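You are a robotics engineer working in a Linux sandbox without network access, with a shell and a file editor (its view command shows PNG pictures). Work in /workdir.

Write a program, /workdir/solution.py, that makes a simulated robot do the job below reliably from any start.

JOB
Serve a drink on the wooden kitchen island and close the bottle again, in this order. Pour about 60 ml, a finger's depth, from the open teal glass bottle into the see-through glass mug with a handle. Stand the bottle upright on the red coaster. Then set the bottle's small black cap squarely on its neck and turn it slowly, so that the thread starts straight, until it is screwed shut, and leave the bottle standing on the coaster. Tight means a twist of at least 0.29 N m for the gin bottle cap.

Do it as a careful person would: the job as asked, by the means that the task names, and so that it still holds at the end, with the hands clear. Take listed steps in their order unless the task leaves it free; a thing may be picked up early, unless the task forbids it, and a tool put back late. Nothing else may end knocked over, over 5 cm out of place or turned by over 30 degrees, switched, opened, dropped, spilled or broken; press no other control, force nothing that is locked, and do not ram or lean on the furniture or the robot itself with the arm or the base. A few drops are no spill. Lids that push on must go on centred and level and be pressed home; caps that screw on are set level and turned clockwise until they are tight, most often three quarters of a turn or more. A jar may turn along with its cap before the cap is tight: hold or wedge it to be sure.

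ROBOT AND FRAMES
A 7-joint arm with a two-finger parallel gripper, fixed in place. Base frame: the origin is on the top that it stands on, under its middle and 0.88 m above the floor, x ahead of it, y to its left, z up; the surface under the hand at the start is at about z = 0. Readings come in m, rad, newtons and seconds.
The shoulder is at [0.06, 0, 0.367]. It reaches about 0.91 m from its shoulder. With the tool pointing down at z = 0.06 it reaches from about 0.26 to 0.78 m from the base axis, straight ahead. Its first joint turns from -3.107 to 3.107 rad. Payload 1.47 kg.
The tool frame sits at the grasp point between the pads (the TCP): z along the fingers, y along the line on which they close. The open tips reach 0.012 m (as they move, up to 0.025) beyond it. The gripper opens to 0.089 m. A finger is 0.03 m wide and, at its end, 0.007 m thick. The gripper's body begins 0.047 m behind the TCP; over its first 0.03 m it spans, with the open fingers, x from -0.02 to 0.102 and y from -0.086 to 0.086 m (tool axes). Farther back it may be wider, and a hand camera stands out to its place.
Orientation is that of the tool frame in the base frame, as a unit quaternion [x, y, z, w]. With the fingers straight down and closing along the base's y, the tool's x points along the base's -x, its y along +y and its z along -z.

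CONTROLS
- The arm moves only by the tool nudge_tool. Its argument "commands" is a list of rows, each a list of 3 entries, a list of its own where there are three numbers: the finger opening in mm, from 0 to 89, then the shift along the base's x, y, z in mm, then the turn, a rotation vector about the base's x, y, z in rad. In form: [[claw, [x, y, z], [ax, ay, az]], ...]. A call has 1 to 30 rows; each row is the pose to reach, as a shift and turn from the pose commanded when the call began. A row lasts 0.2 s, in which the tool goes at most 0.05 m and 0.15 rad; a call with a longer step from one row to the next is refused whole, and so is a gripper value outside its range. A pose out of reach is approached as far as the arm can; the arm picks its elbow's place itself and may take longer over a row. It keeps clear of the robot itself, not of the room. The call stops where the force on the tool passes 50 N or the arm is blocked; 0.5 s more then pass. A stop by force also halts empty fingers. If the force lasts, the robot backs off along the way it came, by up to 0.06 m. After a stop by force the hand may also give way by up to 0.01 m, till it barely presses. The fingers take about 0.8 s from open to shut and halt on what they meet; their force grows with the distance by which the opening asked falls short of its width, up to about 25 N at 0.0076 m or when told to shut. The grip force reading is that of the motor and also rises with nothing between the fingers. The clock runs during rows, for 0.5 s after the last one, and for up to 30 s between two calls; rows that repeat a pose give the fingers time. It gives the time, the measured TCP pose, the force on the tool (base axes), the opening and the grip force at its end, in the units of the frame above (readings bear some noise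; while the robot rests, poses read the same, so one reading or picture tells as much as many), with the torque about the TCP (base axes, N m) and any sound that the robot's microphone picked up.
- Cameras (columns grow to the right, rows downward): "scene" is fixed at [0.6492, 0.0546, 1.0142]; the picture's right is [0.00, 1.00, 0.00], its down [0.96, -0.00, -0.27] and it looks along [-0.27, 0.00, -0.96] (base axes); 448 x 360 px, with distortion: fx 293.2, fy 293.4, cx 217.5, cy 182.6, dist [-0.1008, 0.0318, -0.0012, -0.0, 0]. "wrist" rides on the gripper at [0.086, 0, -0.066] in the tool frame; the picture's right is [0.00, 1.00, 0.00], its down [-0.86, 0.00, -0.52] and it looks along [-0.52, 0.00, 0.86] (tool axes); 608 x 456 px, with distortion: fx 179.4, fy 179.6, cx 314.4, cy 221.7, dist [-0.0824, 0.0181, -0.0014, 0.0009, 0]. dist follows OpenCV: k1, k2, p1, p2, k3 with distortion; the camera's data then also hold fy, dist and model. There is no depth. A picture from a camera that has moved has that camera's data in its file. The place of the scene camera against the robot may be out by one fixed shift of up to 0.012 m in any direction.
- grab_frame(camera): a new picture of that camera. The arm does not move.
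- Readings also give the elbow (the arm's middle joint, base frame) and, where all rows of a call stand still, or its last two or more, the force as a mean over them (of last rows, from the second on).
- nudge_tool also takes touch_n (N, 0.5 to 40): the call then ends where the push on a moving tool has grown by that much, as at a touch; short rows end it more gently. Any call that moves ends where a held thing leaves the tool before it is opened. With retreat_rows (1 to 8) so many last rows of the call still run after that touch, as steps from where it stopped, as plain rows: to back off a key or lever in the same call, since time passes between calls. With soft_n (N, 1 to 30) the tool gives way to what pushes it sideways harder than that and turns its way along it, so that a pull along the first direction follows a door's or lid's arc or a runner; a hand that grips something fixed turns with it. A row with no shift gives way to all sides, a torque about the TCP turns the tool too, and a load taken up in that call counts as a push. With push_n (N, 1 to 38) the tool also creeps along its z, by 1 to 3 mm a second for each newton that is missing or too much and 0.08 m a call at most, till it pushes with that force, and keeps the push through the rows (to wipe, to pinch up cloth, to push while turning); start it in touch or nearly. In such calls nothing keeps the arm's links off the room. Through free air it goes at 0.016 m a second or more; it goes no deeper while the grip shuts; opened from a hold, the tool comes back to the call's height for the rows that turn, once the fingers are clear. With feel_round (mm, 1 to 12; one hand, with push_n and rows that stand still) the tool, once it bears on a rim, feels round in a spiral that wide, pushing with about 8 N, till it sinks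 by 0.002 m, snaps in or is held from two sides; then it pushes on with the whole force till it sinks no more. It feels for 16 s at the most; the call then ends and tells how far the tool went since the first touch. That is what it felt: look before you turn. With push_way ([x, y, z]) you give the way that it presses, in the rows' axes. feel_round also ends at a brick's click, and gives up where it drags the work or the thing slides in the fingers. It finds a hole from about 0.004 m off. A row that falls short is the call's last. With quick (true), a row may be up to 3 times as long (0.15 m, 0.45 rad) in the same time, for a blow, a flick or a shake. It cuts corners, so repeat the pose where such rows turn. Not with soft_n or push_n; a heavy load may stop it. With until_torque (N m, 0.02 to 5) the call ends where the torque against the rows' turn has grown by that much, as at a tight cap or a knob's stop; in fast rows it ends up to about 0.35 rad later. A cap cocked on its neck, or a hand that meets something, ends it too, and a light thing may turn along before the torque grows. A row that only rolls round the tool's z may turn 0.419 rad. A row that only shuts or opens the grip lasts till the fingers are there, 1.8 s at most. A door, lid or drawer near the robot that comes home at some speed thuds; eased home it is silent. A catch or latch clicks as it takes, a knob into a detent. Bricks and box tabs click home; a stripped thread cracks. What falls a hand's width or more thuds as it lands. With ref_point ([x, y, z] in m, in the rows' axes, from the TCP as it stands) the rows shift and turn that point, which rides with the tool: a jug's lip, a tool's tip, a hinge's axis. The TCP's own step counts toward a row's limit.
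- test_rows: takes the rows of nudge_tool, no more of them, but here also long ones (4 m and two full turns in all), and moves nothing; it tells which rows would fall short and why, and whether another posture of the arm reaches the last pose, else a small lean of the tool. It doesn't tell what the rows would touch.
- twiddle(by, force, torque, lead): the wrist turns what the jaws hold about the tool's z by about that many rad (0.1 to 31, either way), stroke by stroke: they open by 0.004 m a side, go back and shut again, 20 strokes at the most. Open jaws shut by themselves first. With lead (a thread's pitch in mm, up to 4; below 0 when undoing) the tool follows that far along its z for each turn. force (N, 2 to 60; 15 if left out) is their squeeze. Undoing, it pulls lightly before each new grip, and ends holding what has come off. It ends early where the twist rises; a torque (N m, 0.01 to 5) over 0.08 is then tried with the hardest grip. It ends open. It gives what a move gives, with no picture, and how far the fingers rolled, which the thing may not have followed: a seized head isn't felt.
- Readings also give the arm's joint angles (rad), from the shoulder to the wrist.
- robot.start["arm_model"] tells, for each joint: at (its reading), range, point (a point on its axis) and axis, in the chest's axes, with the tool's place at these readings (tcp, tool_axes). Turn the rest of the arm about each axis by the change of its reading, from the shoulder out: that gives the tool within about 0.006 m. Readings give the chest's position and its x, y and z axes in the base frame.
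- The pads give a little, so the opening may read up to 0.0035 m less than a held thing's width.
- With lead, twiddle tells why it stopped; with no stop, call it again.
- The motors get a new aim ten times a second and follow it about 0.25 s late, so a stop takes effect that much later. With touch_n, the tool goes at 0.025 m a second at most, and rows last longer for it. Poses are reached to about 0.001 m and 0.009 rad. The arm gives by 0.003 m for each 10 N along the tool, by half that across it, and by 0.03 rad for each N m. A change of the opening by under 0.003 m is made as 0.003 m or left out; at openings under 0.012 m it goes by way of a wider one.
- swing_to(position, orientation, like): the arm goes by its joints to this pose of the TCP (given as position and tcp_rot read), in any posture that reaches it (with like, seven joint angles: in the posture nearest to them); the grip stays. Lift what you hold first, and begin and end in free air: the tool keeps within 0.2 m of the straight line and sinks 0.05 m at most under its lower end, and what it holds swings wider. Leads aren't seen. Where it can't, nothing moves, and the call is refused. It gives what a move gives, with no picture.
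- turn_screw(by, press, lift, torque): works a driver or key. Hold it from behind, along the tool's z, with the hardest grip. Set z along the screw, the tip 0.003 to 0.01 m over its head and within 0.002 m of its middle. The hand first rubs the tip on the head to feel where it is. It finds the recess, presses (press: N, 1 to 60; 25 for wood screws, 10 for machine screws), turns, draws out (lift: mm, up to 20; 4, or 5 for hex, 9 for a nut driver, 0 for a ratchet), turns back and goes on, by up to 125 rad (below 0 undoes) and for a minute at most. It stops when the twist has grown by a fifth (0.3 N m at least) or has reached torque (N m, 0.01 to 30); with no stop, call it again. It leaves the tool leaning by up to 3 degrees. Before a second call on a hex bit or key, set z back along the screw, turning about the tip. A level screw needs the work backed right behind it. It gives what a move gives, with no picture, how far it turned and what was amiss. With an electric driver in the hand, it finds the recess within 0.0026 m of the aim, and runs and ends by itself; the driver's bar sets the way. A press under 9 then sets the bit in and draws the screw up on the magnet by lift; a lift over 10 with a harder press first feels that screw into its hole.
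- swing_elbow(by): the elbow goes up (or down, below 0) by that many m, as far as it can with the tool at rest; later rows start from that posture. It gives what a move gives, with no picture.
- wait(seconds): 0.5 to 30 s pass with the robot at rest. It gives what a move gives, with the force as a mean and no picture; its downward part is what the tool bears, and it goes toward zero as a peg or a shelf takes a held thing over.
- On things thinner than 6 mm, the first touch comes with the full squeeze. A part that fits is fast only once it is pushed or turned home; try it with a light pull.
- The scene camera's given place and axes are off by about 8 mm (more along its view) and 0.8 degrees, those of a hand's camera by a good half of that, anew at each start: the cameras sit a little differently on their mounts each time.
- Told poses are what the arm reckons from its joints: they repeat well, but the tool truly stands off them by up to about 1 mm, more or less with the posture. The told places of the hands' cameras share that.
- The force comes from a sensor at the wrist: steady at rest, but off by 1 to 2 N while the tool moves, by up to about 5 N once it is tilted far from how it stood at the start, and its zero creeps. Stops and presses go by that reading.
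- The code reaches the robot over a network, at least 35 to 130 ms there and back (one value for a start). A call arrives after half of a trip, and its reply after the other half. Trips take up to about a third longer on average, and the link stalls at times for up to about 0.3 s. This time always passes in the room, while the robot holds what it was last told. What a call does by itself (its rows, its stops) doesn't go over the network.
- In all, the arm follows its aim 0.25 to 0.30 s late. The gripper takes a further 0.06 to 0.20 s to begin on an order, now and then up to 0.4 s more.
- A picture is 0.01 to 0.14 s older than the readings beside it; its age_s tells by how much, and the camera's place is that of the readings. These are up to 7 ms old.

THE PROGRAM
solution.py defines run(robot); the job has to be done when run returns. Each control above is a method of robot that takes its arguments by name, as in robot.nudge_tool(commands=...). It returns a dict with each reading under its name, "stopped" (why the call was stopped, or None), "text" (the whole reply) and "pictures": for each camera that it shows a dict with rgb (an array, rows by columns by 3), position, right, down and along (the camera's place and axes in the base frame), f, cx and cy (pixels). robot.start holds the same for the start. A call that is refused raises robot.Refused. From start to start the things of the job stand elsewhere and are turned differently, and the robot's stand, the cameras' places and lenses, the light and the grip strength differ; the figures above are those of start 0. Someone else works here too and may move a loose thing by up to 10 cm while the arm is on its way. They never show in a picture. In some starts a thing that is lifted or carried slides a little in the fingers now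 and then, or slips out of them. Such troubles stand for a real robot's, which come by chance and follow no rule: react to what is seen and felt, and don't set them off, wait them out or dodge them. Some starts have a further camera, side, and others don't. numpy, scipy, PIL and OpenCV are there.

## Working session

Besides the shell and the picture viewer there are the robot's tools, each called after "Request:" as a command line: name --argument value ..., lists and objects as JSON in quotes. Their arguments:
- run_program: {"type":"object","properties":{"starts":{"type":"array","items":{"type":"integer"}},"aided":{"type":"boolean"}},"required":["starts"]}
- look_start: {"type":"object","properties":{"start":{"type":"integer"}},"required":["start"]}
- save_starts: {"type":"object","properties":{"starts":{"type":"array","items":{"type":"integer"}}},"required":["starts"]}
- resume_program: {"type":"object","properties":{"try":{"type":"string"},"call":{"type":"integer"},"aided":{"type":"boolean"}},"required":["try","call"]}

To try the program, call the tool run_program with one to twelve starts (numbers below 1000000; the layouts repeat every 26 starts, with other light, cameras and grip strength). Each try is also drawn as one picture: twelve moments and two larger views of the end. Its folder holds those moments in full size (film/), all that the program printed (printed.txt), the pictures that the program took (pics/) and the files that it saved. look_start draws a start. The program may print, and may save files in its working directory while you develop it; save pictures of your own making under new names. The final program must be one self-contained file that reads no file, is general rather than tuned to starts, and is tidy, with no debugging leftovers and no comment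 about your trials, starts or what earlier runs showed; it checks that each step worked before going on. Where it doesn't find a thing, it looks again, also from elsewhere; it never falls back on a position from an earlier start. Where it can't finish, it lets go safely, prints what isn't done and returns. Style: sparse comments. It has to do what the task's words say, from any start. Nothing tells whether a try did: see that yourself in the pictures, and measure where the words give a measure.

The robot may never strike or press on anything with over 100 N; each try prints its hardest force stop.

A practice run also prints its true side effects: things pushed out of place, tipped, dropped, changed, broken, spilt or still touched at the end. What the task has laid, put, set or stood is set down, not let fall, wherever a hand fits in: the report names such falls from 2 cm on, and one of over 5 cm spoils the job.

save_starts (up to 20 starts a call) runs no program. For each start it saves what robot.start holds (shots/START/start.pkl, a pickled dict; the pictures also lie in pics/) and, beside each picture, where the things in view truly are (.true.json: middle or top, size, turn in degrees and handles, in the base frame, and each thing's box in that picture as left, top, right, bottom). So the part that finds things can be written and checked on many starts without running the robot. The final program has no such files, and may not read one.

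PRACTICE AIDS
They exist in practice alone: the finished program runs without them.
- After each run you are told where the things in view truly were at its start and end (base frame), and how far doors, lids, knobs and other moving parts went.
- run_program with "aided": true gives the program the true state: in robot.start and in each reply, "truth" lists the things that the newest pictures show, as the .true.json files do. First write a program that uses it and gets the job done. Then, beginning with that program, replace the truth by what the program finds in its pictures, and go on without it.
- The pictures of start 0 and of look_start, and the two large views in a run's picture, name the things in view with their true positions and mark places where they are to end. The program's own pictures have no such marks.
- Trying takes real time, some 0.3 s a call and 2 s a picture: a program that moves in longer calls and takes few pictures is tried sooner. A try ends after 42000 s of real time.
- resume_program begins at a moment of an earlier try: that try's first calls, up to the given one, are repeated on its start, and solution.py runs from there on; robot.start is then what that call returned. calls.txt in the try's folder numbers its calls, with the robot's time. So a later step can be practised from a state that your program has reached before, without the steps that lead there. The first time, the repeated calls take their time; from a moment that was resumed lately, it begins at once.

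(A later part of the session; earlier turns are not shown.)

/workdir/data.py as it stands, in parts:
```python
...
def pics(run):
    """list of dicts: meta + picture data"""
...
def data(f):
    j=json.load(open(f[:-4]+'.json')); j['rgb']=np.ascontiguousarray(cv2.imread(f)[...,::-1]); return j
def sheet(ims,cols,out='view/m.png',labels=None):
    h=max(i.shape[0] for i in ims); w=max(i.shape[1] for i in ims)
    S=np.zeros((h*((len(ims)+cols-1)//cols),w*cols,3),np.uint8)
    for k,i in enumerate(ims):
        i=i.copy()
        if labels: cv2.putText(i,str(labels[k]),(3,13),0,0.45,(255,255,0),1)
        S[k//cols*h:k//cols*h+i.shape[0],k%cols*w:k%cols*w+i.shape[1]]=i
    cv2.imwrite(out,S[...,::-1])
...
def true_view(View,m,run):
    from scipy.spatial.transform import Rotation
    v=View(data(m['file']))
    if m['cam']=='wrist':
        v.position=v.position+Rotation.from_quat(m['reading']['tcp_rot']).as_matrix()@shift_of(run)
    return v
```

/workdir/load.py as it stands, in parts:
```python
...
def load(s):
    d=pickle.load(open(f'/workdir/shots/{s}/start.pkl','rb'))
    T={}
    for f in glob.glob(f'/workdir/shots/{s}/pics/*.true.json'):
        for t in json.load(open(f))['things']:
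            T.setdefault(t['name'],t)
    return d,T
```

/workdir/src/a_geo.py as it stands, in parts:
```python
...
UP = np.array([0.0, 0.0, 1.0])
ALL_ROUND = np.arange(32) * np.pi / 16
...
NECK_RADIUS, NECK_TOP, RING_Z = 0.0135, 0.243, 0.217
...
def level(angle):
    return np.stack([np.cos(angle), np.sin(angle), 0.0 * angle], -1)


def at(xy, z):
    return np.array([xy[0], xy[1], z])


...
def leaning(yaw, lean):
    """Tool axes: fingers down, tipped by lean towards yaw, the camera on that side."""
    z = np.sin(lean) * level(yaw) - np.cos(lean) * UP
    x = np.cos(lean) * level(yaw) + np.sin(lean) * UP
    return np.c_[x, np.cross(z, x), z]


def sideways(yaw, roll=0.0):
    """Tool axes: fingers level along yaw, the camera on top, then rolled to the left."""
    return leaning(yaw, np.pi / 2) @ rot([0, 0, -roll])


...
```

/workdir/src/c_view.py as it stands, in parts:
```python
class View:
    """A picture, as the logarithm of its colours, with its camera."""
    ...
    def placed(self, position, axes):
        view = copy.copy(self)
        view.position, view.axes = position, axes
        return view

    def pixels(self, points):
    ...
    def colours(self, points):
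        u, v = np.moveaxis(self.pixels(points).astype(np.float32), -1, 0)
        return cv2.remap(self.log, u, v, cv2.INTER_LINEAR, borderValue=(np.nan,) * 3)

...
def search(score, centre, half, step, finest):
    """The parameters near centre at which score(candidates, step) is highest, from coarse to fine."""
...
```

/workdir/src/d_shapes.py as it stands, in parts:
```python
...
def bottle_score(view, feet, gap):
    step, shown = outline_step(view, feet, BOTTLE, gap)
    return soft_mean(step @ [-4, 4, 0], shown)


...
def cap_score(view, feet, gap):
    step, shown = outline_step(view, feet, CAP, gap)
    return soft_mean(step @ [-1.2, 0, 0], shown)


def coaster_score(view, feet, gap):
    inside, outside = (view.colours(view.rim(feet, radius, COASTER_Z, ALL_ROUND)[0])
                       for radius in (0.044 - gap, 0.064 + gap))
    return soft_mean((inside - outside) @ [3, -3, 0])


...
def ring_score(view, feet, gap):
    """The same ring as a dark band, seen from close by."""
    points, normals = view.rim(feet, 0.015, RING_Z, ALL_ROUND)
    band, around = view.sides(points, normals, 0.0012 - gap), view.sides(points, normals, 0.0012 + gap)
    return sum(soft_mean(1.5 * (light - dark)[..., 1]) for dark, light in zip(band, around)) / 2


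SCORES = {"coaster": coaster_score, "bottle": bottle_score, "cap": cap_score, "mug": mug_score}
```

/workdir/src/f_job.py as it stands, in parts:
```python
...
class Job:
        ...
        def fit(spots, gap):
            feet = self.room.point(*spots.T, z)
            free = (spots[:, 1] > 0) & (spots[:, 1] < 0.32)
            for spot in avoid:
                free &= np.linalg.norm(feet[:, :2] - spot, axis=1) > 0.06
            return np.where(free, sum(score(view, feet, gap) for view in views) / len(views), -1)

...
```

View /workdir/view/m.png

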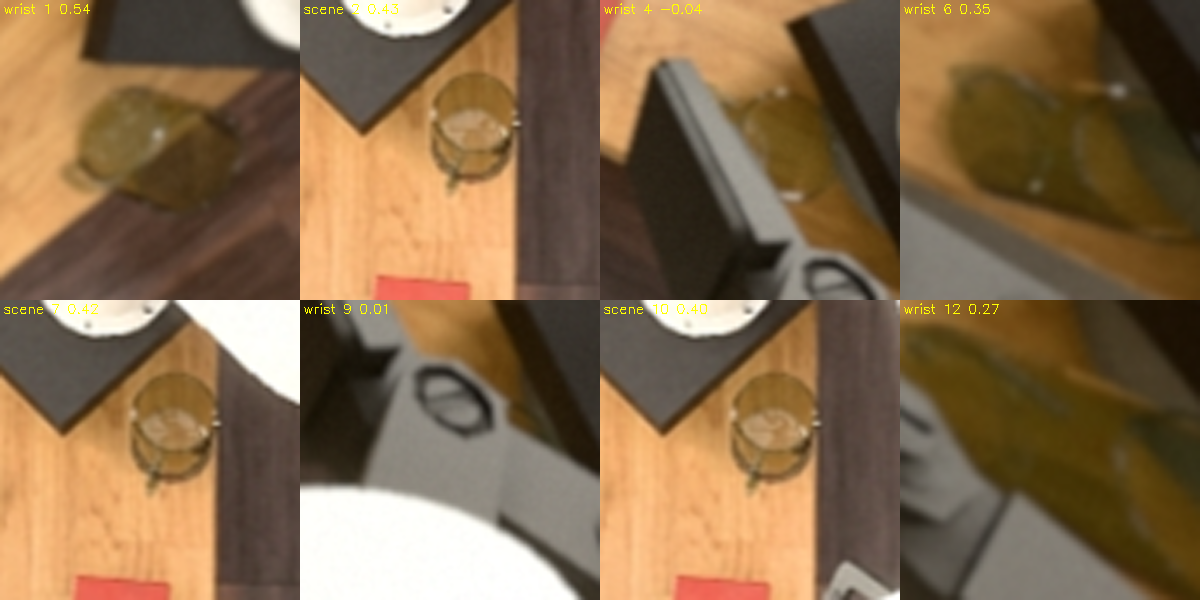

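```bash
cd /workdir && cat load.py t_plan.py | head -70; ls shots | tr '\n' ' '
```

```text
import pickle, json, glob, numpy as np
def load(s):
    d=pickle.load(open(f'/workdir/shots/{s}/start.pkl','rb'))
    T={}
    for f in glob.glob(f'/workdir/shots/{s}/pics/*.true.json'):
        for t in json.load(open(f))['things']:
            T.setdefault(t['name'],t)
    return d,T
for f in ('a_geo','b_arm','c_stub','d_job'): exec(open(f'src/{f}.py').read())
from load import load
import time,sys
np.set_printoptions(precision=2,suppress=True,linewidth=200)
class Rb: pass
CAP={}
def path_check(job,poses,q,posts,wb):
    arm=job.arm; worst=1; q7=0
    for p,R in poses:
        q2=arm.solve(p,R,q)
        if q2 is None: return 'FAIL at %s'%p
        q=q2; worst=min(worst,job.room.clearance(*arm.balls(q,wb),posts)); q7=max(q7,abs(q[6]))
    return 'gap %.3f q7 %.2f q3 %.2f'%(worst,q7,q[2])
def carry(p0,y0,r0,p1,y1,r1): return [(s[:3]+0.27*level(s[3]),sideways(*s[3:])) for s in np.linspace(np.r_[p0-0.27*level(y0),y0,r0],np.r_[p1-0.27*level(y1),y1,r1],15)]
for s in range(26):
    d,T=load(s); r=Rb(); r.start=d; job=Job(r); job.room=job.eyes.island(); t0=time.time()
    for k in ('bottle','mug','coaster'): job.place[k]=np.array(T[NAMES[k]]['centre'][:2])
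    job.ring=np.array([0.098,0,0]); Y=job.room.yaw
    try:
        y,b=job.side_way(job.place['bottle']); yp=job.pour_way(); yc,bc=job.side_way(job.place['coaster'])
        p0=at(job.place['bottle'],CARRY_Z); p1,yw=job.watch_pose(); p2=at(job.pour_pose(yp,0.9)[0],CARRY_Z); p3=at(job.place['coaster'],CARRY_Z)-min(bc,0.1)*level(yc)
        c1=path_check(job,carry(p0,y,0,p1,yw,0.9)+carry(p1,yw,0.9,at(p2,0.24),yp,0.9),job.arm.posture(p0,sideways(y)),[],True)
        c2=path_check(job,carry(p2,yp,0.9,p3,yc,0),job.arm.posture(p2,sideways(yp,0.9)),[],True)
        job.place['bottle']=job.place['coaster']; job.place['cap']=job.room.point(0.77,0.13)[:2]
        cw=job.cap_way()
        print(s,'watch %.1f'%(yw-Y),'grasp %.1f %.2f pour %.1f place %.1f %.2f'%(y-Y,b,yp-Y,yc-Y,bc),'|',c1,'|',c2,'| cap',np.array([cw[0]-bearing(job.place['cap']),cw[1]]),'%.1fs'%(time.time()-t0))
    except Failed as e: print(s,'failed',e)
0 1 10 11 12 13 14 15 16 17 18 19 2 20 21 22 23 24 25 26 27 28 29 3 30 31 32 33 34 35 36 37 38 39 4 5 6 7 8 9 
```

```bash
cd /workdir && cat > t_sv.py <<'E'
from data import *
import sys
for f in 'a_geo b_arm c_view d_shapes'.split(): exec(open('src/%s.py'%f).read())
NM=dict(bottle='gin bottle',mug='glass mug',coaster='coaster',cap='gin bottle cap')
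for run in sorted(glob.glob('runs/019*')):
    P=pics(run); T={}
    for m in P[:8]:
        for k,a in m['truth'].items(): T.setdefault(k,a)
    sv=[m for m in P[:5]]
    views=[true_view(View,m,run) for m in (P[0],P[2],P[3])]; sc=View(data(P[4]['file'])) if P[4]['cam']=='scene' else None
    c=np.array(T['coaster']['centre'][:2]); seen,_=search(lambda p,g:coaster_score(sc,np.c_[p,0*p[:,0]],g),c,0.05,0.006,0.001); sc.position=sc.position+at(c-seen,0)
    k=np.array(T['gin bottle cap']['centre'][:2]); yaw=np.arctan2(k[1],k[0])-np.arctan2(0.03,0.72); yaw=np.round(yaw/np.radians(5))*np.radians(5)
    out=run[-2:]
    for name in ('bottle','cap','mug'):
        t=np.array(T[NM[name]]['centre'][:2])
        if name=='mug': t=t-0.015*level(np.radians(T[NM[name]]['yaw']))[:2]
        def f(p,g,far):
            feet=np.outer(p[:,0],level(yaw))+np.outer(p[:,1],level(yaw+np.pi/2))
            s=np.sort([SCORES[name](v,feet,g) for v in views+[sc]],0)
            d=np.linalg.norm(feet[:,:2]-t,axis=1); ok=d>0.03 if far else d<0.03
            if name=='mug':
                for o in ('gin bottle','coaster','gin bottle cap'): ok&=np.linalg.norm(feet[:,:2]-T[o]['centre'][:2],axis=1)>0.06
            return np.where(ok,s[-N:].mean(0),-1)
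        out+=' | '+name
        for N in (2,3):
            p,v=search(lambda p,g:f(p,g,0),(0.55,0.0),(0.42,0.16),0.007,0.0012); q,w=search(lambda p,g:f(p,g,1),(0.55,0.0),(0.42,0.16),0.007,0.0012)
            out+=' %.2f/%.2f e%d'%(v,w,1000*np.linalg.norm(p[0]*level(yaw)[:2]+p[1]*level(yaw+np.pi/2)[:2]-t))
    print(out)
E
python3 t_sv.py
```

```text
12 | bottle 0.54/0.27 e5 0.46/0.25 e4 | cap 0.80/0.54 e7 0.72/0.46 e6 | mug 0.86/0.36 e3 0.75/0.35 e3
30 | bottle 0.61/0.28 e3 0.60/0.21 e3 | cap 0.76/0.37 e4 0.69/0.34 e2 | mug 0.81/0.31 e4 0.75/0.28 e4
32 | bottle 0.66/0.35 e3 0.62/0.24 e2 | cap 0.84/0.42 e5 0.78/0.36 e4 | mug 0.60/0.24 e2 0.56/0.21 e2
36 | bottle 0.70/0.38 e1 0.67/0.19 e0 | cap 0.81/0.48 e2 0.79/0.42 e1 | mug 0.79/0.28 e3 0.73/0.25 e3
39 | bottle 0.66/0.34 e1 0.60/0.24 e2 | cap 0.66/0.46 e6 0.61/0.43 e2 | mug 0.85/0.34 e4 0.78/0.31 e5
41 | bottle 0.70/0.31 e3 0.65/0.21 e2 | cap 0.62/0.31 e3 0.60/0.28 e2 | mug 0.56/0.35 e1 0.46/0.31 e2
42 | bottle 0.70/0.27 e1 0.68/0.21 e0 | cap 0.82/0.48 e2 0.77/0.45 e1 | mug 0.87/0.35 e5 0.78/0.30 e4
43 | bottle 0.66/0.29 e1 0.64/0.21 e1 | cap 0.82/0.38 e2 0.73/0.32 e1 | mug 0.94/0.23 e1 0.92/0.21 e1
45 | bottle 0.72/0.24 e3 0.69/0.22 e3 | cap 0.80/0.52 e3 0.77/0.49 e2 | mug 0.61/0.40 e2 0.49/0.30 e1
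46 | bottle 0.76/0.54 e8 0.72/0.34 e4 | cap 0.70/0.54 e5 0.66/0.48 e4 | mug 0.58/0.29 e2 0.54/0.26 e2
47 | bottle 0.79/0.43 e2 0.75/0.35 e2 | cap 0.73/0.50 e3 0.71/0.47 e3 | mug 0.87/0.34 e1 0.80/0.30 e0
49 | bottle 0.60/0.39 e2 0.55/0.30 e1 | cap 0.76/0.49 e10 0.60/0.44 e8 | mug 0.79/0.22 e5 0.58/0.16 e5
```

```bash
cd /workdir && grep -v '^$' runs/019_start49/printed.txt | grep -B8 -A8 -m1 "no way" | sed 's/ F \[[^]]*\] T \[[^]]*\]//; s/ g [0-9.]*//; s/fit .*//' | cut -c1-420; python3 - <<'E'
from load import load
d,T=load(0); print(d['arm_model']['range'])
E
```

```text
 #40 nudge 54.6 [0.2836, 0.3622, 0.1249] w 0.0827 q [1.56, 1.0, -0.01, 1.72, -1.0, 1.79, 2.79]  B[0.282, 0.363, 0.128] y116.0 t1 in[3, 0, -2] stopped in row 10: the force on the tool changed by as much as was ask
 #41 nudge 55.9 [0.2837, 0.3622, 0.1249] w 0.0889 q [1.56, 1.0, -0.01, 1.72, -1.0, 1.79, 2.79]  B[0.28, 0.365, 0.128] y116.0 t0 in[3, 0, -5] 
 #42 nudge 57.5 [0.2351, 0.3976, 0.1252] w 0.0889 q [1.64, 1.08, 0.02, 1.54, -0.94, 1.89, 2.74]  
 #43 nudge 59.6 [0.146, 0.4615, 0.1245] w 0.0889 q [1.79, 1.32, 0.03, 1.06, -0.89, 2.11, 2.6]  
  > stand_bottle bottle [0.283  0.3635] 0.65 [0.65] err [ 3.  -1.5] 0.1s 
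== take_cap
 #45 nudge 62.6 [0.1467, 0.4618, 0.3608] w 0.0889 q [1.8, 0.8, 0.03, 1.32, -1.01, 2.28, 2.36]  
  > take_cap cap [0.5003 0.5347] 0.65 [0.65] err [12.3  4.7] 0.0s 
Trouble: it found no way there; nothing moved
== let_go
 #48 nudge 64.0 [0.1467, 0.4618, 0.3607] w 0.0889 q [1.8, 0.8, 0.03, 1.32, -1.01, 2.28, 2.36]  
== survey
 #49 swing 65.5 [0.1177, 0.4507, 0.3995] w 0.0889 q [1.65, 0.22, 0.21, 1.72, -0.76, 1.77, 2.25]  
 #51 swing 68.0 [0.2752, 0.6051, 0.3998] w 0.0889 q [1.52, 0.58, -0.0, 1.26, -0.9, 1.46, 1.82]  
  > survey bottle [0.2868 0.3652] 0.44 [0.44 0.55 0.33] err [6.8 0.2] 0.4s 
  > survey cap [0.5004 0.5336] 0.72 [0.82 0.68 0.65] err [12.4  3.6] 0.2s 
  > survey mug [0.2368 0.2041] 0.65 [0.67 0.66 0.64] err [8.4 2.7] 0.2s 
[[-3.05433, 3.05433], [-2.02458, 2.05949], [-3.05433, 3.05433], [-0.05236, 3.15905], [-3.05433, 3.05433], [-1.65806, 3.10669], [-3.05433, 3.05433]]
```

```bash
cd /workdir && cat > t_r.py <<'E'
from data import *
import sys
from scipy.spatial.transform import Rotation
for f in 'a_geo b_arm c_view d_shapes'.split(): exec(open('src/%s.py'%f).read())
ims=[];lab=[]
for run in sorted(glob.glob('runs/019*')):
    out=run[-2:]; exp=np.array([0.099,0,0])
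    for m in pics(run):
        if 'held_ring' not in m['stack']: continue
        v=true_view(View,m,run); R=Rotation.from_quat(m['reading']['tcp_rot']).as_matrix(); p=np.array(m['reading']['position'])
        axes=sideways(0.0); view=v.placed(axes@R.T@(v.position-p),axes@R.T@v.axes)
        foot=axes@exp-RING_Z*UP
        def score(feet,gap):
            doubt=0.3*np.tanh(np.linalg.norm(feet-foot,axis=1)/0.02)
            return 2*bottle_score(view,feet,gap)+ring_score(view,feet,gap)-doubt
        f,val=search(score,foot-0.04*UP,[0.018,0.002,0.044],0.002,0.0004)
        exp=axes.T@(f+RING_Z*UP)*[1,0,1]
        B=m['truth']['gin bottle']; c=R.T@(np.array(B['centre'])-p)
        out+=' %d,%d(%d %.2f)'%(exp[0]*1000,exp[2]*1000,c[0]*1000+95,val)
        if run[-2:]=='46': ims.append(data(m['file'])['rgb']); lab.append(m['n'])
    print(out)
sheet(ims[:4],2,labels=lab)
E
python3 t_r.py
```

```text
12 101,1(99 1.03) 101,1(99 1.05) 100,0(98 1.01) 100,0(99 1.08) 90,-6(90 0.77) 91,-5(90 1.19)
30 99,1(99 0.77) 99,1(99 0.83) 98,2(98 0.65) 98,1(98 0.75) 89,-1(86 0.75) 83,-2(81 0.75)
32 100,1(100 0.96) 100,1(99 1.05) 100,4(99 0.96) 100,4(99 0.81) 99,-1(98 0.90) 99,0(98 0.93)
36 98,1(98 0.88) 99,1(98 0.96) 95,2(94 0.97) 95,1(95 1.00) 96,1(94 0.95) 91,1(89 0.80)
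39 99,1(99 0.90) 99,2(98 0.95) 98,1(98 0.83) 98,1(98 1.00) 96,0(96 0.91) 95,0(95 0.99)
41
42 99,0(99 1.03) 100,0(99 0.90) 99,1(98 0.86) 99,2(98 0.89) 99,0(98 0.94) 99,0(98 0.88)
43 99,2(99 0.95) 97,3(96 1.06) 96,2(96 1.00) 96,1(96 0.98) 96,0(95 1.15) 95,1(93 1.00)
45 99,0(99 0.85) 99,0(99 0.79) 98,0(97 0.75) 99,0(98 0.76) 99,0(99 0.85) 99,-1(99 0.81)
46 97,0(98 0.85) 97,1(98 0.90) 36,6(33 0.54) 36,6(33 0.90)
47 99,0(98 0.99) 99,0(98 1.00) 99,0(97 1.05) 100,0(98 0.99) 90,0(85 0.73) 85,0(84 1.11)
49 99,0(98 1.08) 99,0(98 1.06) 98,-1(98 0.90) 98,-1(98 0.89) 99,0(98 1.03) 99,-1(97 1.08)
```

```bash
cd /workdir && grep -v '^$' runs/019_start30/printed.txt | awk '/== screw_cap/{f=1} f' | sed 's/ q \[.*, \([-0-9.]*\)\]  / q7 \1 /; s/ g [0-9.]*//; s/fit .*//' | cut -c1-210; for r in runs/018* ; do echo $r $(grep -v '^$' $r/printed.txt | awk '/== screw/{f=1} /== tighten/{f=0} f' | grep -o '[0-9.]*\] F \[\|stopped in row [0-9]*' | grep -o '^[0-9.][0-9.]*\|row.*' | tail -7); done
```

```text
== screw_cap
 #64 nudge 89.4 [0.6655, 0.0718, 0.3003] F [0.1, -0.2, 0.4] T [0.03, 0.0, 0.0] w 0.0551 q7 -0.08 
  > screw_cap bottle [0.6697 0.073 ] 0.53 [0.53] err [ 5.7 -0. ] 0.1s 
 #66 nudge 91.8 [0.6656, 0.0726, 0.2999] F [-0.3, -0.5, 0.2] T [0.06, -0.04, 0.0] w 0.0551 q7 -2.57 
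 #67 nudge 92.7 [0.6648, 0.0731, 0.2854] F [-0.5, -0.1, 0.5] T [0.01, -0.08, 0.01] w 0.0551 q7 -2.57 
 #68 nudge 93.7 [0.6638, 0.0718, 0.2564] F [-0.3, -0.1, -0.3] T [0.01, -0.03, 0.01] w 0.0551 q7 -2.57 
 #69 nudge 94.6 [0.6653, 0.0732, 0.2571] F [-0.3, -0.4, 0.2] T [0.06, -0.05, 0.0] w 0.0551 q7 -2.57 
 #70 nudge 96.0 [0.6653, 0.0731, 0.257] F [-0.45, -0.67, 0.31] T [0.05, -0.04, 0.01] w 0.0343 q7 -2.57 B[0.665, 0.073, 0.127] y-76.0 t0 K[0.665, 0.074, 0.243] y-68.0 t0 in[1, 1, 14] 
 #71 nudge 97.9 [0.6658, 0.073, 0.257] F [-1.11, -0.89, 4.47] T [0.0, 0.06, 0.0] w 0.0343 q7 -2.57 K[0.665, 0.073, 0.243] y-68.0 t0 in[1, 0, 14] 
 #72 nudge 104.2 [0.6654, 0.073, 0.2561] F [-0.4, -0.4, 4.3] T [0.04, 0.03, 0.02] w 0.0343 q7 -1.25 B[0.666, 0.074, 0.127] y-77.0 t0 C[0.662, 0.082, 0.003] y123.0 t0 K[0.665, 0.074, 0.242] y-148.0 t0 in[1, -1, 
 #73 nudge 108.8 [0.6653, 0.0738, 0.255] F [-0.3, -0.2, 4.3] T [0.0, 0.03, 0.02] w 0.0343 q7 0.64 B[0.666, 0.074, 0.127] y-79.0 t0 K[0.666, 0.074, 0.241] y98.0 t0 in[0, -1, 14] 
 #74 nudge 113.9 [0.6655, 0.0735, 0.2545] F [-0.6, -0.4, 6.1] T [0.18, 0.13, 0.08] w 0.0343 q7 2.13 B[0.665, 0.073, 0.127] y-114.0 t0 K[0.665, 0.073, 0.241] y6.0 t0 in[1, 0, 13] 
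 #75 nudge 116.4 [0.6654, 0.0736, 0.2543] F [-0.1, -0.38, 0.27] T [0.04, -0.01, 0.0] w 0.0888 q7 2.13 B[0.665, 0.073, 0.127] y-115.0 t0 
== tighten
 #76 nudge 119.3 [0.6648, 0.0738, 0.2509] F [-0.1, -0.2, 0.2] T [0.03, -0.03, 0.01] w 0.0888 q7 -1.27 
 #77 nudge 120.3 [0.6643, 0.072, 0.2197] F [0.0, -0.2, 0.1] T [0.02, 0.0, 0.0] w 0.0888 q7 -1.27 
 #78 nudge 121.3 [0.6655, 0.0727, 0.22] F [0.0, -0.3, 0.4] T [0.05, -0.01, 0.0] w 0.0888 q7 -1.26 
 #79 nudge 122.2 [0.6641, 0.0723, 0.2201] F [-0.1, -0.1, 0.2] T [0.01, -0.01, 0.0] w 0.0888 q7 -1.27 
 #80 wait 123.3 [0.6641, 0.0724, 0.2201] F [-0.12, -0.11, 0.11] T [0.0, -0.02, 0.01] w 0.0888 q7 -1.27 
 #81 nudge 126.0 [0.6659, 0.0725, 0.2058] F [-0.7, -0.3, 0.9] T [0.04, -0.06, 0.0] w 0.0888 q7 -1.27 B[0.666, 0.073, 0.127] y-115.0 t0 K[0.666, 0.073, 0.241] y6.0 t0 in[1, 0, -35] stopped in row 10: the force o
 #82 nudge 127.3 [0.6647, 0.0726, 0.2059] F [0.8, -0.9, 10.9] T [0.1, 0.01, 0.0] w 0.0888 q7 -1.27 B[0.665, 0.073, 0.127] y-115.0 t0 K[0.665, 0.073, 0.241] y6.0 t0 in[0, 0, -35] 
 #83 nudge 128.6 [0.6655, 0.0727, 0.2054] F [-1.8, -0.8, 21.0] T [0.05, -0.09, 0.01] w 0.0888 q7 -1.27 K[0.666, 0.073, 0.24] y6.0 t0 in[0, 1, -35] 
 #84 nudge 129.8 [0.6655, 0.0728, 0.2053] F [-0.7, -1.3, 31.4] T [0.1, -0.02, 0.01] w 0.0888 q7 -1.27 K[0.665, 0.073, 0.24] y6.0 t0 in[0, 0, -35] 
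 #85 nudge 131.1 [0.6654, 0.0728, 0.2052] F [-0.3, -0.8, 36.0] T [0.12, 0.0, 0.01] w 0.0888 q7 -1.27 B[0.666, 0.073, 0.127] y-115.0 t0 C[0.663, 0.082, 0.003] y123.0 t0 K[0.666, 0.073, 0.24] y6.0 t0 in[0, 1, -35
 #86 nudge 132.4 [0.6655, 0.0728, 0.2052] F [-0.4, -0.9, 36.1] T [0.12, -0.01, 0.0] w 0.0888 q7 -1.27 
 #87 nudge 133.7 [0.665, 0.0729, 0.2051] F [-0.2, -1.0, 36.4] T [0.12, -0.08, 0.19] w 0.0888 q7 -1.13 B[0.665, 0.073, 0.127] y-116.0 t0 K[0.665, 0.073, 0.24] y-3.0 t0 in[0, 0, -35] 
 #88 nudge 134.9 [0.665, 0.0732, 0.2051] F [-0.5, -1.0, 36.4] T [0.1, -0.07, 0.27] w 0.0888 q7 -1.0 B[0.665, 0.073, 0.127] y-117.0 t0 C[0.662, 0.082, 0.003] y123.0 t0 K[0.665, 0.074, 0.24] y-11.0 t0 in[1, 0, -3
 #89 nudge 136.2 [0.6646, 0.0734, 0.2051] F [-0.7, -0.9, 36.4] T [0.09, -0.13, 0.31] w 0.0888 q7 -0.86 B[0.665, 0.074, 0.127] y-119.0 t0 C[0.663, 0.082, 0.003] y122.0 t0 K[0.665, 0.074, 0.24] y-19.0 t0 in[1, 0,
 #90 nudge 137.4 [0.6643, 0.0748, 0.205] F [-2.3, 0.7, 36.6] T [0.04, -0.19, 0.45] w 0.0888 q7 -0.72 B[0.665, 0.075, 0.127] y-125.0 t0 K[0.665, 0.075, 0.24] y-27.0 t0 in[1, 0, -35] 
 #91 nudge 138.7 [0.6651, 0.0747, 0.2052] F [0.5, -0.5, 35.9] T [0.11, -0.07, 0.32] w 0.0888 q7 -0.58 B[0.666, 0.075, 0.127] y-133.0 t0 K[0.666, 0.075, 0.24] y-36.0 t0 in[1, 0, -35] 
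 #92 nudge 140.0 [0.6649, 0.0744, 0.2052] F [0.2, 0.1, 35.9] T [0.05, -0.11, 0.35] w 0.0888 q7 -0.45 B[0.665, 0.074, 0.127] y-142.0 t0 C[0.663, 0.082, 0.003] y121.0 t0 K[0.665, 0.074, 0.24] y-44.0 t0 in[0, 0, -
 #93 nudge 141.2 [0.6647, 0.0745, 0.2052] F [0.0, 0.6, 35.8] T [0.01, -0.15, 0.35] w 0.0888 q7 -0.31 B[0.665, 0.074, 0.127] y-150.0 t0 K[0.665, 0.074, 0.24] y-52.0 t0 in[0, 1, -35] 
 #94 nudge 143.1 [0.6648, 0.073, 0.2061] F [0.1, 0.3, 0.9] T [0.01, -0.03, 0.0] w 0.0888 q7 -0.29 B[0.665, 0.074, 0.127] y-151.0 t0 K[0.665, 0.073, 0.24] y-53.0 t0 in[0, 0, -34] 
 #95 nudge 144.7 [0.665, 0.0724, 0.2994] F [-0.2, 0.1, -0.2] T [-0.02, -0.02, -0.01] w 0.0888 q7 -0.28 K[0.665, 0.074, 0.24] y-53.0 t0 in[1, -1, 59] 
 #96 nudge 145.6 [0.6646, 0.0733, 0.2999] F [-0.3, -0.5, 0.2] T [0.05, -0.05, 0.0] w 0.0888 q7 -0.01 
 #97 nudge 146.7 [0.6645, 0.0723, 0.3403] F [-0.3, 0.0, 0.1] T [0.0, -0.03, 0.0] w 0.0888 q7 -0.0 
  > tighten bottle [0.6688 0.0741] 0.32 [ 0.64 -0.01] err [3.8 0.1] 0.1s 
runs/018_start11 0.2571 0.2573 0.2573 0.2563 0.2547 0.2542 0.2541
runs/018_start12
runs/018_start15 0.257 0.2569 0.2569 0.2562 0.2548 0.2545 0.2519
runs/018_start19 0.2573 0.2573 0.2572 0.2563 0.255 0.2546 0.2542
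runs/018_start2 0.2573 0.2573 0.257 0.2561 0.2548 0.254 0.2539
runs/018_start20
runs/018_start23 0.257 0.2571 0.2572 0.2562 0.2551 0.2543 0.2541
runs/018_start4
runs/018_start5 0.2576 0.2575 0.2576 0.2565 0.2554 0.2546 0.2543
runs/018_start7 0.2572 0.2567 0.2566 0.256 0.255 0.2542 0.254
runs/018_start8 0.2572 0.2571 0.2572 0.2564 0.2548 0.2542 0.254
runs/018_start9 0.2569 0.258 0.258 0.2571 0.256 0.2551 0.2549
```

```bash
cd /workdir && cat > t_a.py <<'E'
from data import *
import sys,time
for f in 'a_geo b_arm c_view d_shapes'.split(): exec(open('src/%s.py'%f).read())
np.set_printoptions(precision=2,suppress=True,linewidth=200)
def cap_lie(views, near):
    fits = []
    for end in [UP, *level(ALL_ROUND)]:
        if end @ (views[-1].position - at(near, 0)) > 0:
            axes = np.eye(3) if end[2] else leaning(np.arctan2(end[1], end[0]), np.pi / 2)
            turned = [view.placed(view.position @ axes, axes.T @ view.axes) for view in views]
            foot = (0.012 if end[2] else 0.0175) * UP - 0.012 * end
            feet=lambda spots: (np.c_[spots, 0 * spots[:, 0]] + foot) @ axes
            spot, value = search(lambda spots, gap: sum(cap_score(view, feet(spots), gap) for view in turned)/len(views), near, 0.015, 0.003, 0.0005)
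            fits.append((value, spot, end, turned[-1], feet(spot[None])))
    value, spot, end, view, feet = max(fits, key=lambda fit: fit[0])
    to=view.position-feet[0]; facing=np.arctan2(to[1],to[0])
    face=view.colours(view.rim(feet,0.010,0.024,ALL_ROUND)[0])[0]
    flank=view.colours(view.rim(feet,0.0175,0.012,facing+np.linspace(-0.9,0.9,16))[0])[0]
    rim=view.colours(view.rim(feet,0.0162,0.024,facing+np.linspace(-0.9,0.9,16))[0])[0]
    return end,spot,fits[0][0],max(f[0] for f in fits[1:]),np.median(face,0)-np.median(flank,0),np.median(face,0)-np.median(rim,0),np.exp(np.median(face,0))-12
for run in sorted(glob.glob(sys.argv[1])):
    P=[m for m in pics(run) if m['cam']=='wrist' and 'take_cap' in m['stack']]; seen=set()
    for a,b in zip(P,P[1:]):
        if a['reading']['position'][2]>0.3 and 0.08<b['reading']['position'][2]<0.1:
            K=b['truth']['gin bottle cap']; key=tuple(np.round(K['centre'],2))
            if key in seen: continue
            seen.add(key); t=time.time()
            end,spot,up,ly,c1,c2,f=cap_lie([true_view(View,m,run) for m in (a,b)],np.array(K['centre'][:2])+0.003)
            print(run[-2:],b['n'],'t%d y%d'%(K['tilt'],K['yaw']),'end',end,'e',(spot-K['centre'][:2])*1000,'up %.2f ly %.2f'%(up,ly),c1,c2,f.round(),'%.2fs'%(time.time()-t))
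E
python3 t_a.py 'runs/019*'
```

```text
12 48 t0 y0 end [0. 0. 1.] e [ 1.68 -0.48] up 0.60 ly 0.49 [-0.6  -0.12  0.77] [-0.06  0.01  0.11] [23. 28. 36.] 0.19s
30 48 t0 y0 end [0. 0. 1.] e [0. 0.] up 0.60 ly 0.42 [-0.53 -0.22  0.25] [0.09 0.15 0.23] [49. 52. 49.] 0.20s
32 49 t0 y0 end [0. 0. 1.] e [0.   0.48] up 0.64 ly 0.50 [-0.01  0.34  1.19] [0.09 0.19 0.31] [45. 50. 50.] 0.19s
32 70 t180 y-131 end [0. 0. 1.] e [-1.2  0. ] up 0.70 ly 0.62 [-1.57 -1.2  -0.33] [-1.52 -1.38 -1.25] [0. 2. 1.] 0.19s
32 506 t90 y-100 end [ 0.98 -0.2   0.  ] e [0. 0.] up 0.57 ly 0.62 [-1.5  -1.46 -1.45] [-1.15 -0.92 -0.79] [1. 2. 1.] 0.19s
32 524 t90 y-99 end [ 0.98 -0.2   0.  ] e [0.   0.48] up 0.58 ly 0.65 [-1.5  -1.47 -1.45] [-1.18 -1.1  -0.99] [1. 1. 1.] 0.18s
32 545 t0 y34 end [0. 0. 1.] e [0. 0.] up 0.64 ly 0.49 [-0.09  0.28  1.14] [0.06 0.1  0.2 ] [47. 51. 51.] 0.19s
36 49 t0 y0 end [0. 0. 1.] e [0.   0.72] up 0.59 ly 0.46 [-0.44 -0.05  0.73] [0.06 0.12 0.17] [41. 41. 44.] 0.19s
39 48 t0 y0 end [0. 0. 1.] e [0.72 1.32] up 0.46 ly 0.37 [-0.03  0.28  1.09] [0.14 0.22 0.34] [67. 65. 61.] 0.19s
42 51 t0 y0 end [0. 0. 1.] e [1.8 0. ] up 0.67 ly 0.54 [-1.01 -0.54 -0.05] [-0.54 -0.37 -0.27] [18. 26. 29.] 0.19s
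43 50 t0 y0 end [0. 0. 1.] e [0.48 2.28] up 0.63 ly 0.45 [0.21 0.55 1.59] [0.23 0.27 0.35] [69. 70. 70.] 0.19s
43 69 t0 y-19 end [0. 0. 1.] e [0.72 2.52] up 0.64 ly 0.42 [0.03 0.37 1.39] [0.13 0.2  0.3 ] [66. 68. 69.] 0.19s
43 88 t0 y-19 end [0. 0. 1.] e [0.72 2.52] up 0.61 ly 0.41 [0.05 0.41 1.41] [0.12 0.18 0.25] [64. 66. 66.] 0.19s
43 110 t180 y-157 end [0. 0. 1.] e [-0.48  1.8 ] up 0.67 ly 0.55 [-1.58 -1.48 -0.46] [-1.4  -1.58 -1.49] [3. 0. 1.] 0.19s
43 129 t180 y-151 end [0. 0. 1.] e [-0.48  1.8 ] up 0.67 ly 0.52 [-1.26 -1.29 -0.29] [-1.23 -1.53 -1.47] [6. 1. 1.] 0.19s
43 441 t180 y-153 end [0. 0. 1.] e [1.8  0.48] up 0.69 ly 0.54 [-1.76 -1.39 -0.55] [-1.39 -1.29 -1.22] [4. 5. 5.] 0.19s
45 50 t0 y0 end [0. 0. 1.] e [0. 0.] up 0.58 ly 0.46 [-0.36  0.    0.68] [0.02 0.13 0.29] [49. 50. 52.] 0.19s
47 48 t0 y0 end [0. 0. 1.] e [ 0.48 -0.48] up 0.58 ly 0.45 [-0.33  0.07  0.85] [0.06 0.14 0.19] [38. 46. 49.] 0.18s
49 59 t0 y45 end [0. 0. 1.] e [0.48 2.28] up 0.48 ly 0.41 [-0.07  0.26  1.03] [0.06 0.24 0.53] [71. 70. 69.] 0.19s
```

```bash
cd /workdir && cat > t_hc.py <<'E'
from data import *
import sys,time
from scipy.spatial.transform import Rotation
for f in 'a_geo b_arm c_view d_shapes'.split(): exec(open('src/%s.py'%f).read())
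np.set_printoptions(precision=1,suppress=True,linewidth=200)
ims=[]
for run in sorted(glob.glob('runs/019*')):
    for m in pics(run):
        if 'find_neck' in m['stack']:
            v=true_view(View,m,run); K=np.array(m['truth']['gin bottle cap']['centre'])-0.012*UP
            f,val=search(lambda p,g:cap_score(v,p,g),K+0.004*UP,[0,0,0.014],0.002,0.0004)
            ax=Rotation.from_quat(m['reading']['tcp_rot']).as_matrix(); a=ax[:,0]*[1,1,0]; a/=np.linalg.norm(a)
            g,val2=search(lambda p,g:cap_score(v,K+p[:,:1]*a+p[:,1:]*UP,g),[0,0],0.012,0.002,0.0004)
            print(run[-2:],m['n'],m['truth']['gin bottle cap']['tilt'],(f-K)*1000,'%.2f'%val,g*1000,'%.2f'%val2)
            u=v.pixels(K+0.012*UP); ims.append(cv2.resize(cv2.getRectSubPix(data(m['file'])['rgb'],(140,140),(float(u[0]),float(u[1])-15)),(280,280),interpolation=cv2.INTER_CUBIC))
sheet(ims[:8],4)
E
python3 t_hc.py
```

```text
12 59 4 [ 0.   0.  -4.3] 0.64 [-2.  -6.5] 0.70
30 57 0 [ 0.   0.  -3.7] 0.41 [-2.4 -7.5] 0.67
32 79 180 [0. 0. 2.] 0.35 [-6.  -7.7] 0.66
32 225 180 [ 0.   0.  -3.6] 0.33 [-5.1 -7.1] 0.62
32 372 180 [0.  0.  1.5] 0.27 [-6.1 -7.3] 0.62
32 554 1 [0.  0.  2.3] 0.23 [-6.4 -7.6] 0.48
36 60 0 [ 0.   0.  -3.2] 0.31 [-3.5 -8.3] 0.34
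39 59 0 [ 0.   0.  -2.8] 0.31 [-4.3 -7.1] 0.46
42 61 1 [ 0.   0.  -3.7] 0.35 [ -4.6 -11.3] 0.39
43 138 180 [ 0.   0.  -1.5] 0.33 [-5.5 -6.4] 0.44
43 284 180 [ 0.   0.  -1.2] 0.33 [-6.  -6.7] 0.42
43 450 176 [ 0.   0.  -5.5] 0.36 [-2.5 -9.6] 0.49
45 59 0 [0.  0.  2.4] 0.40 [-3.1 -4.7] 0.61
49 68 0 [ 0.   0.  -1.7] 0.42 [-2.8 -4.8] 0.56
```

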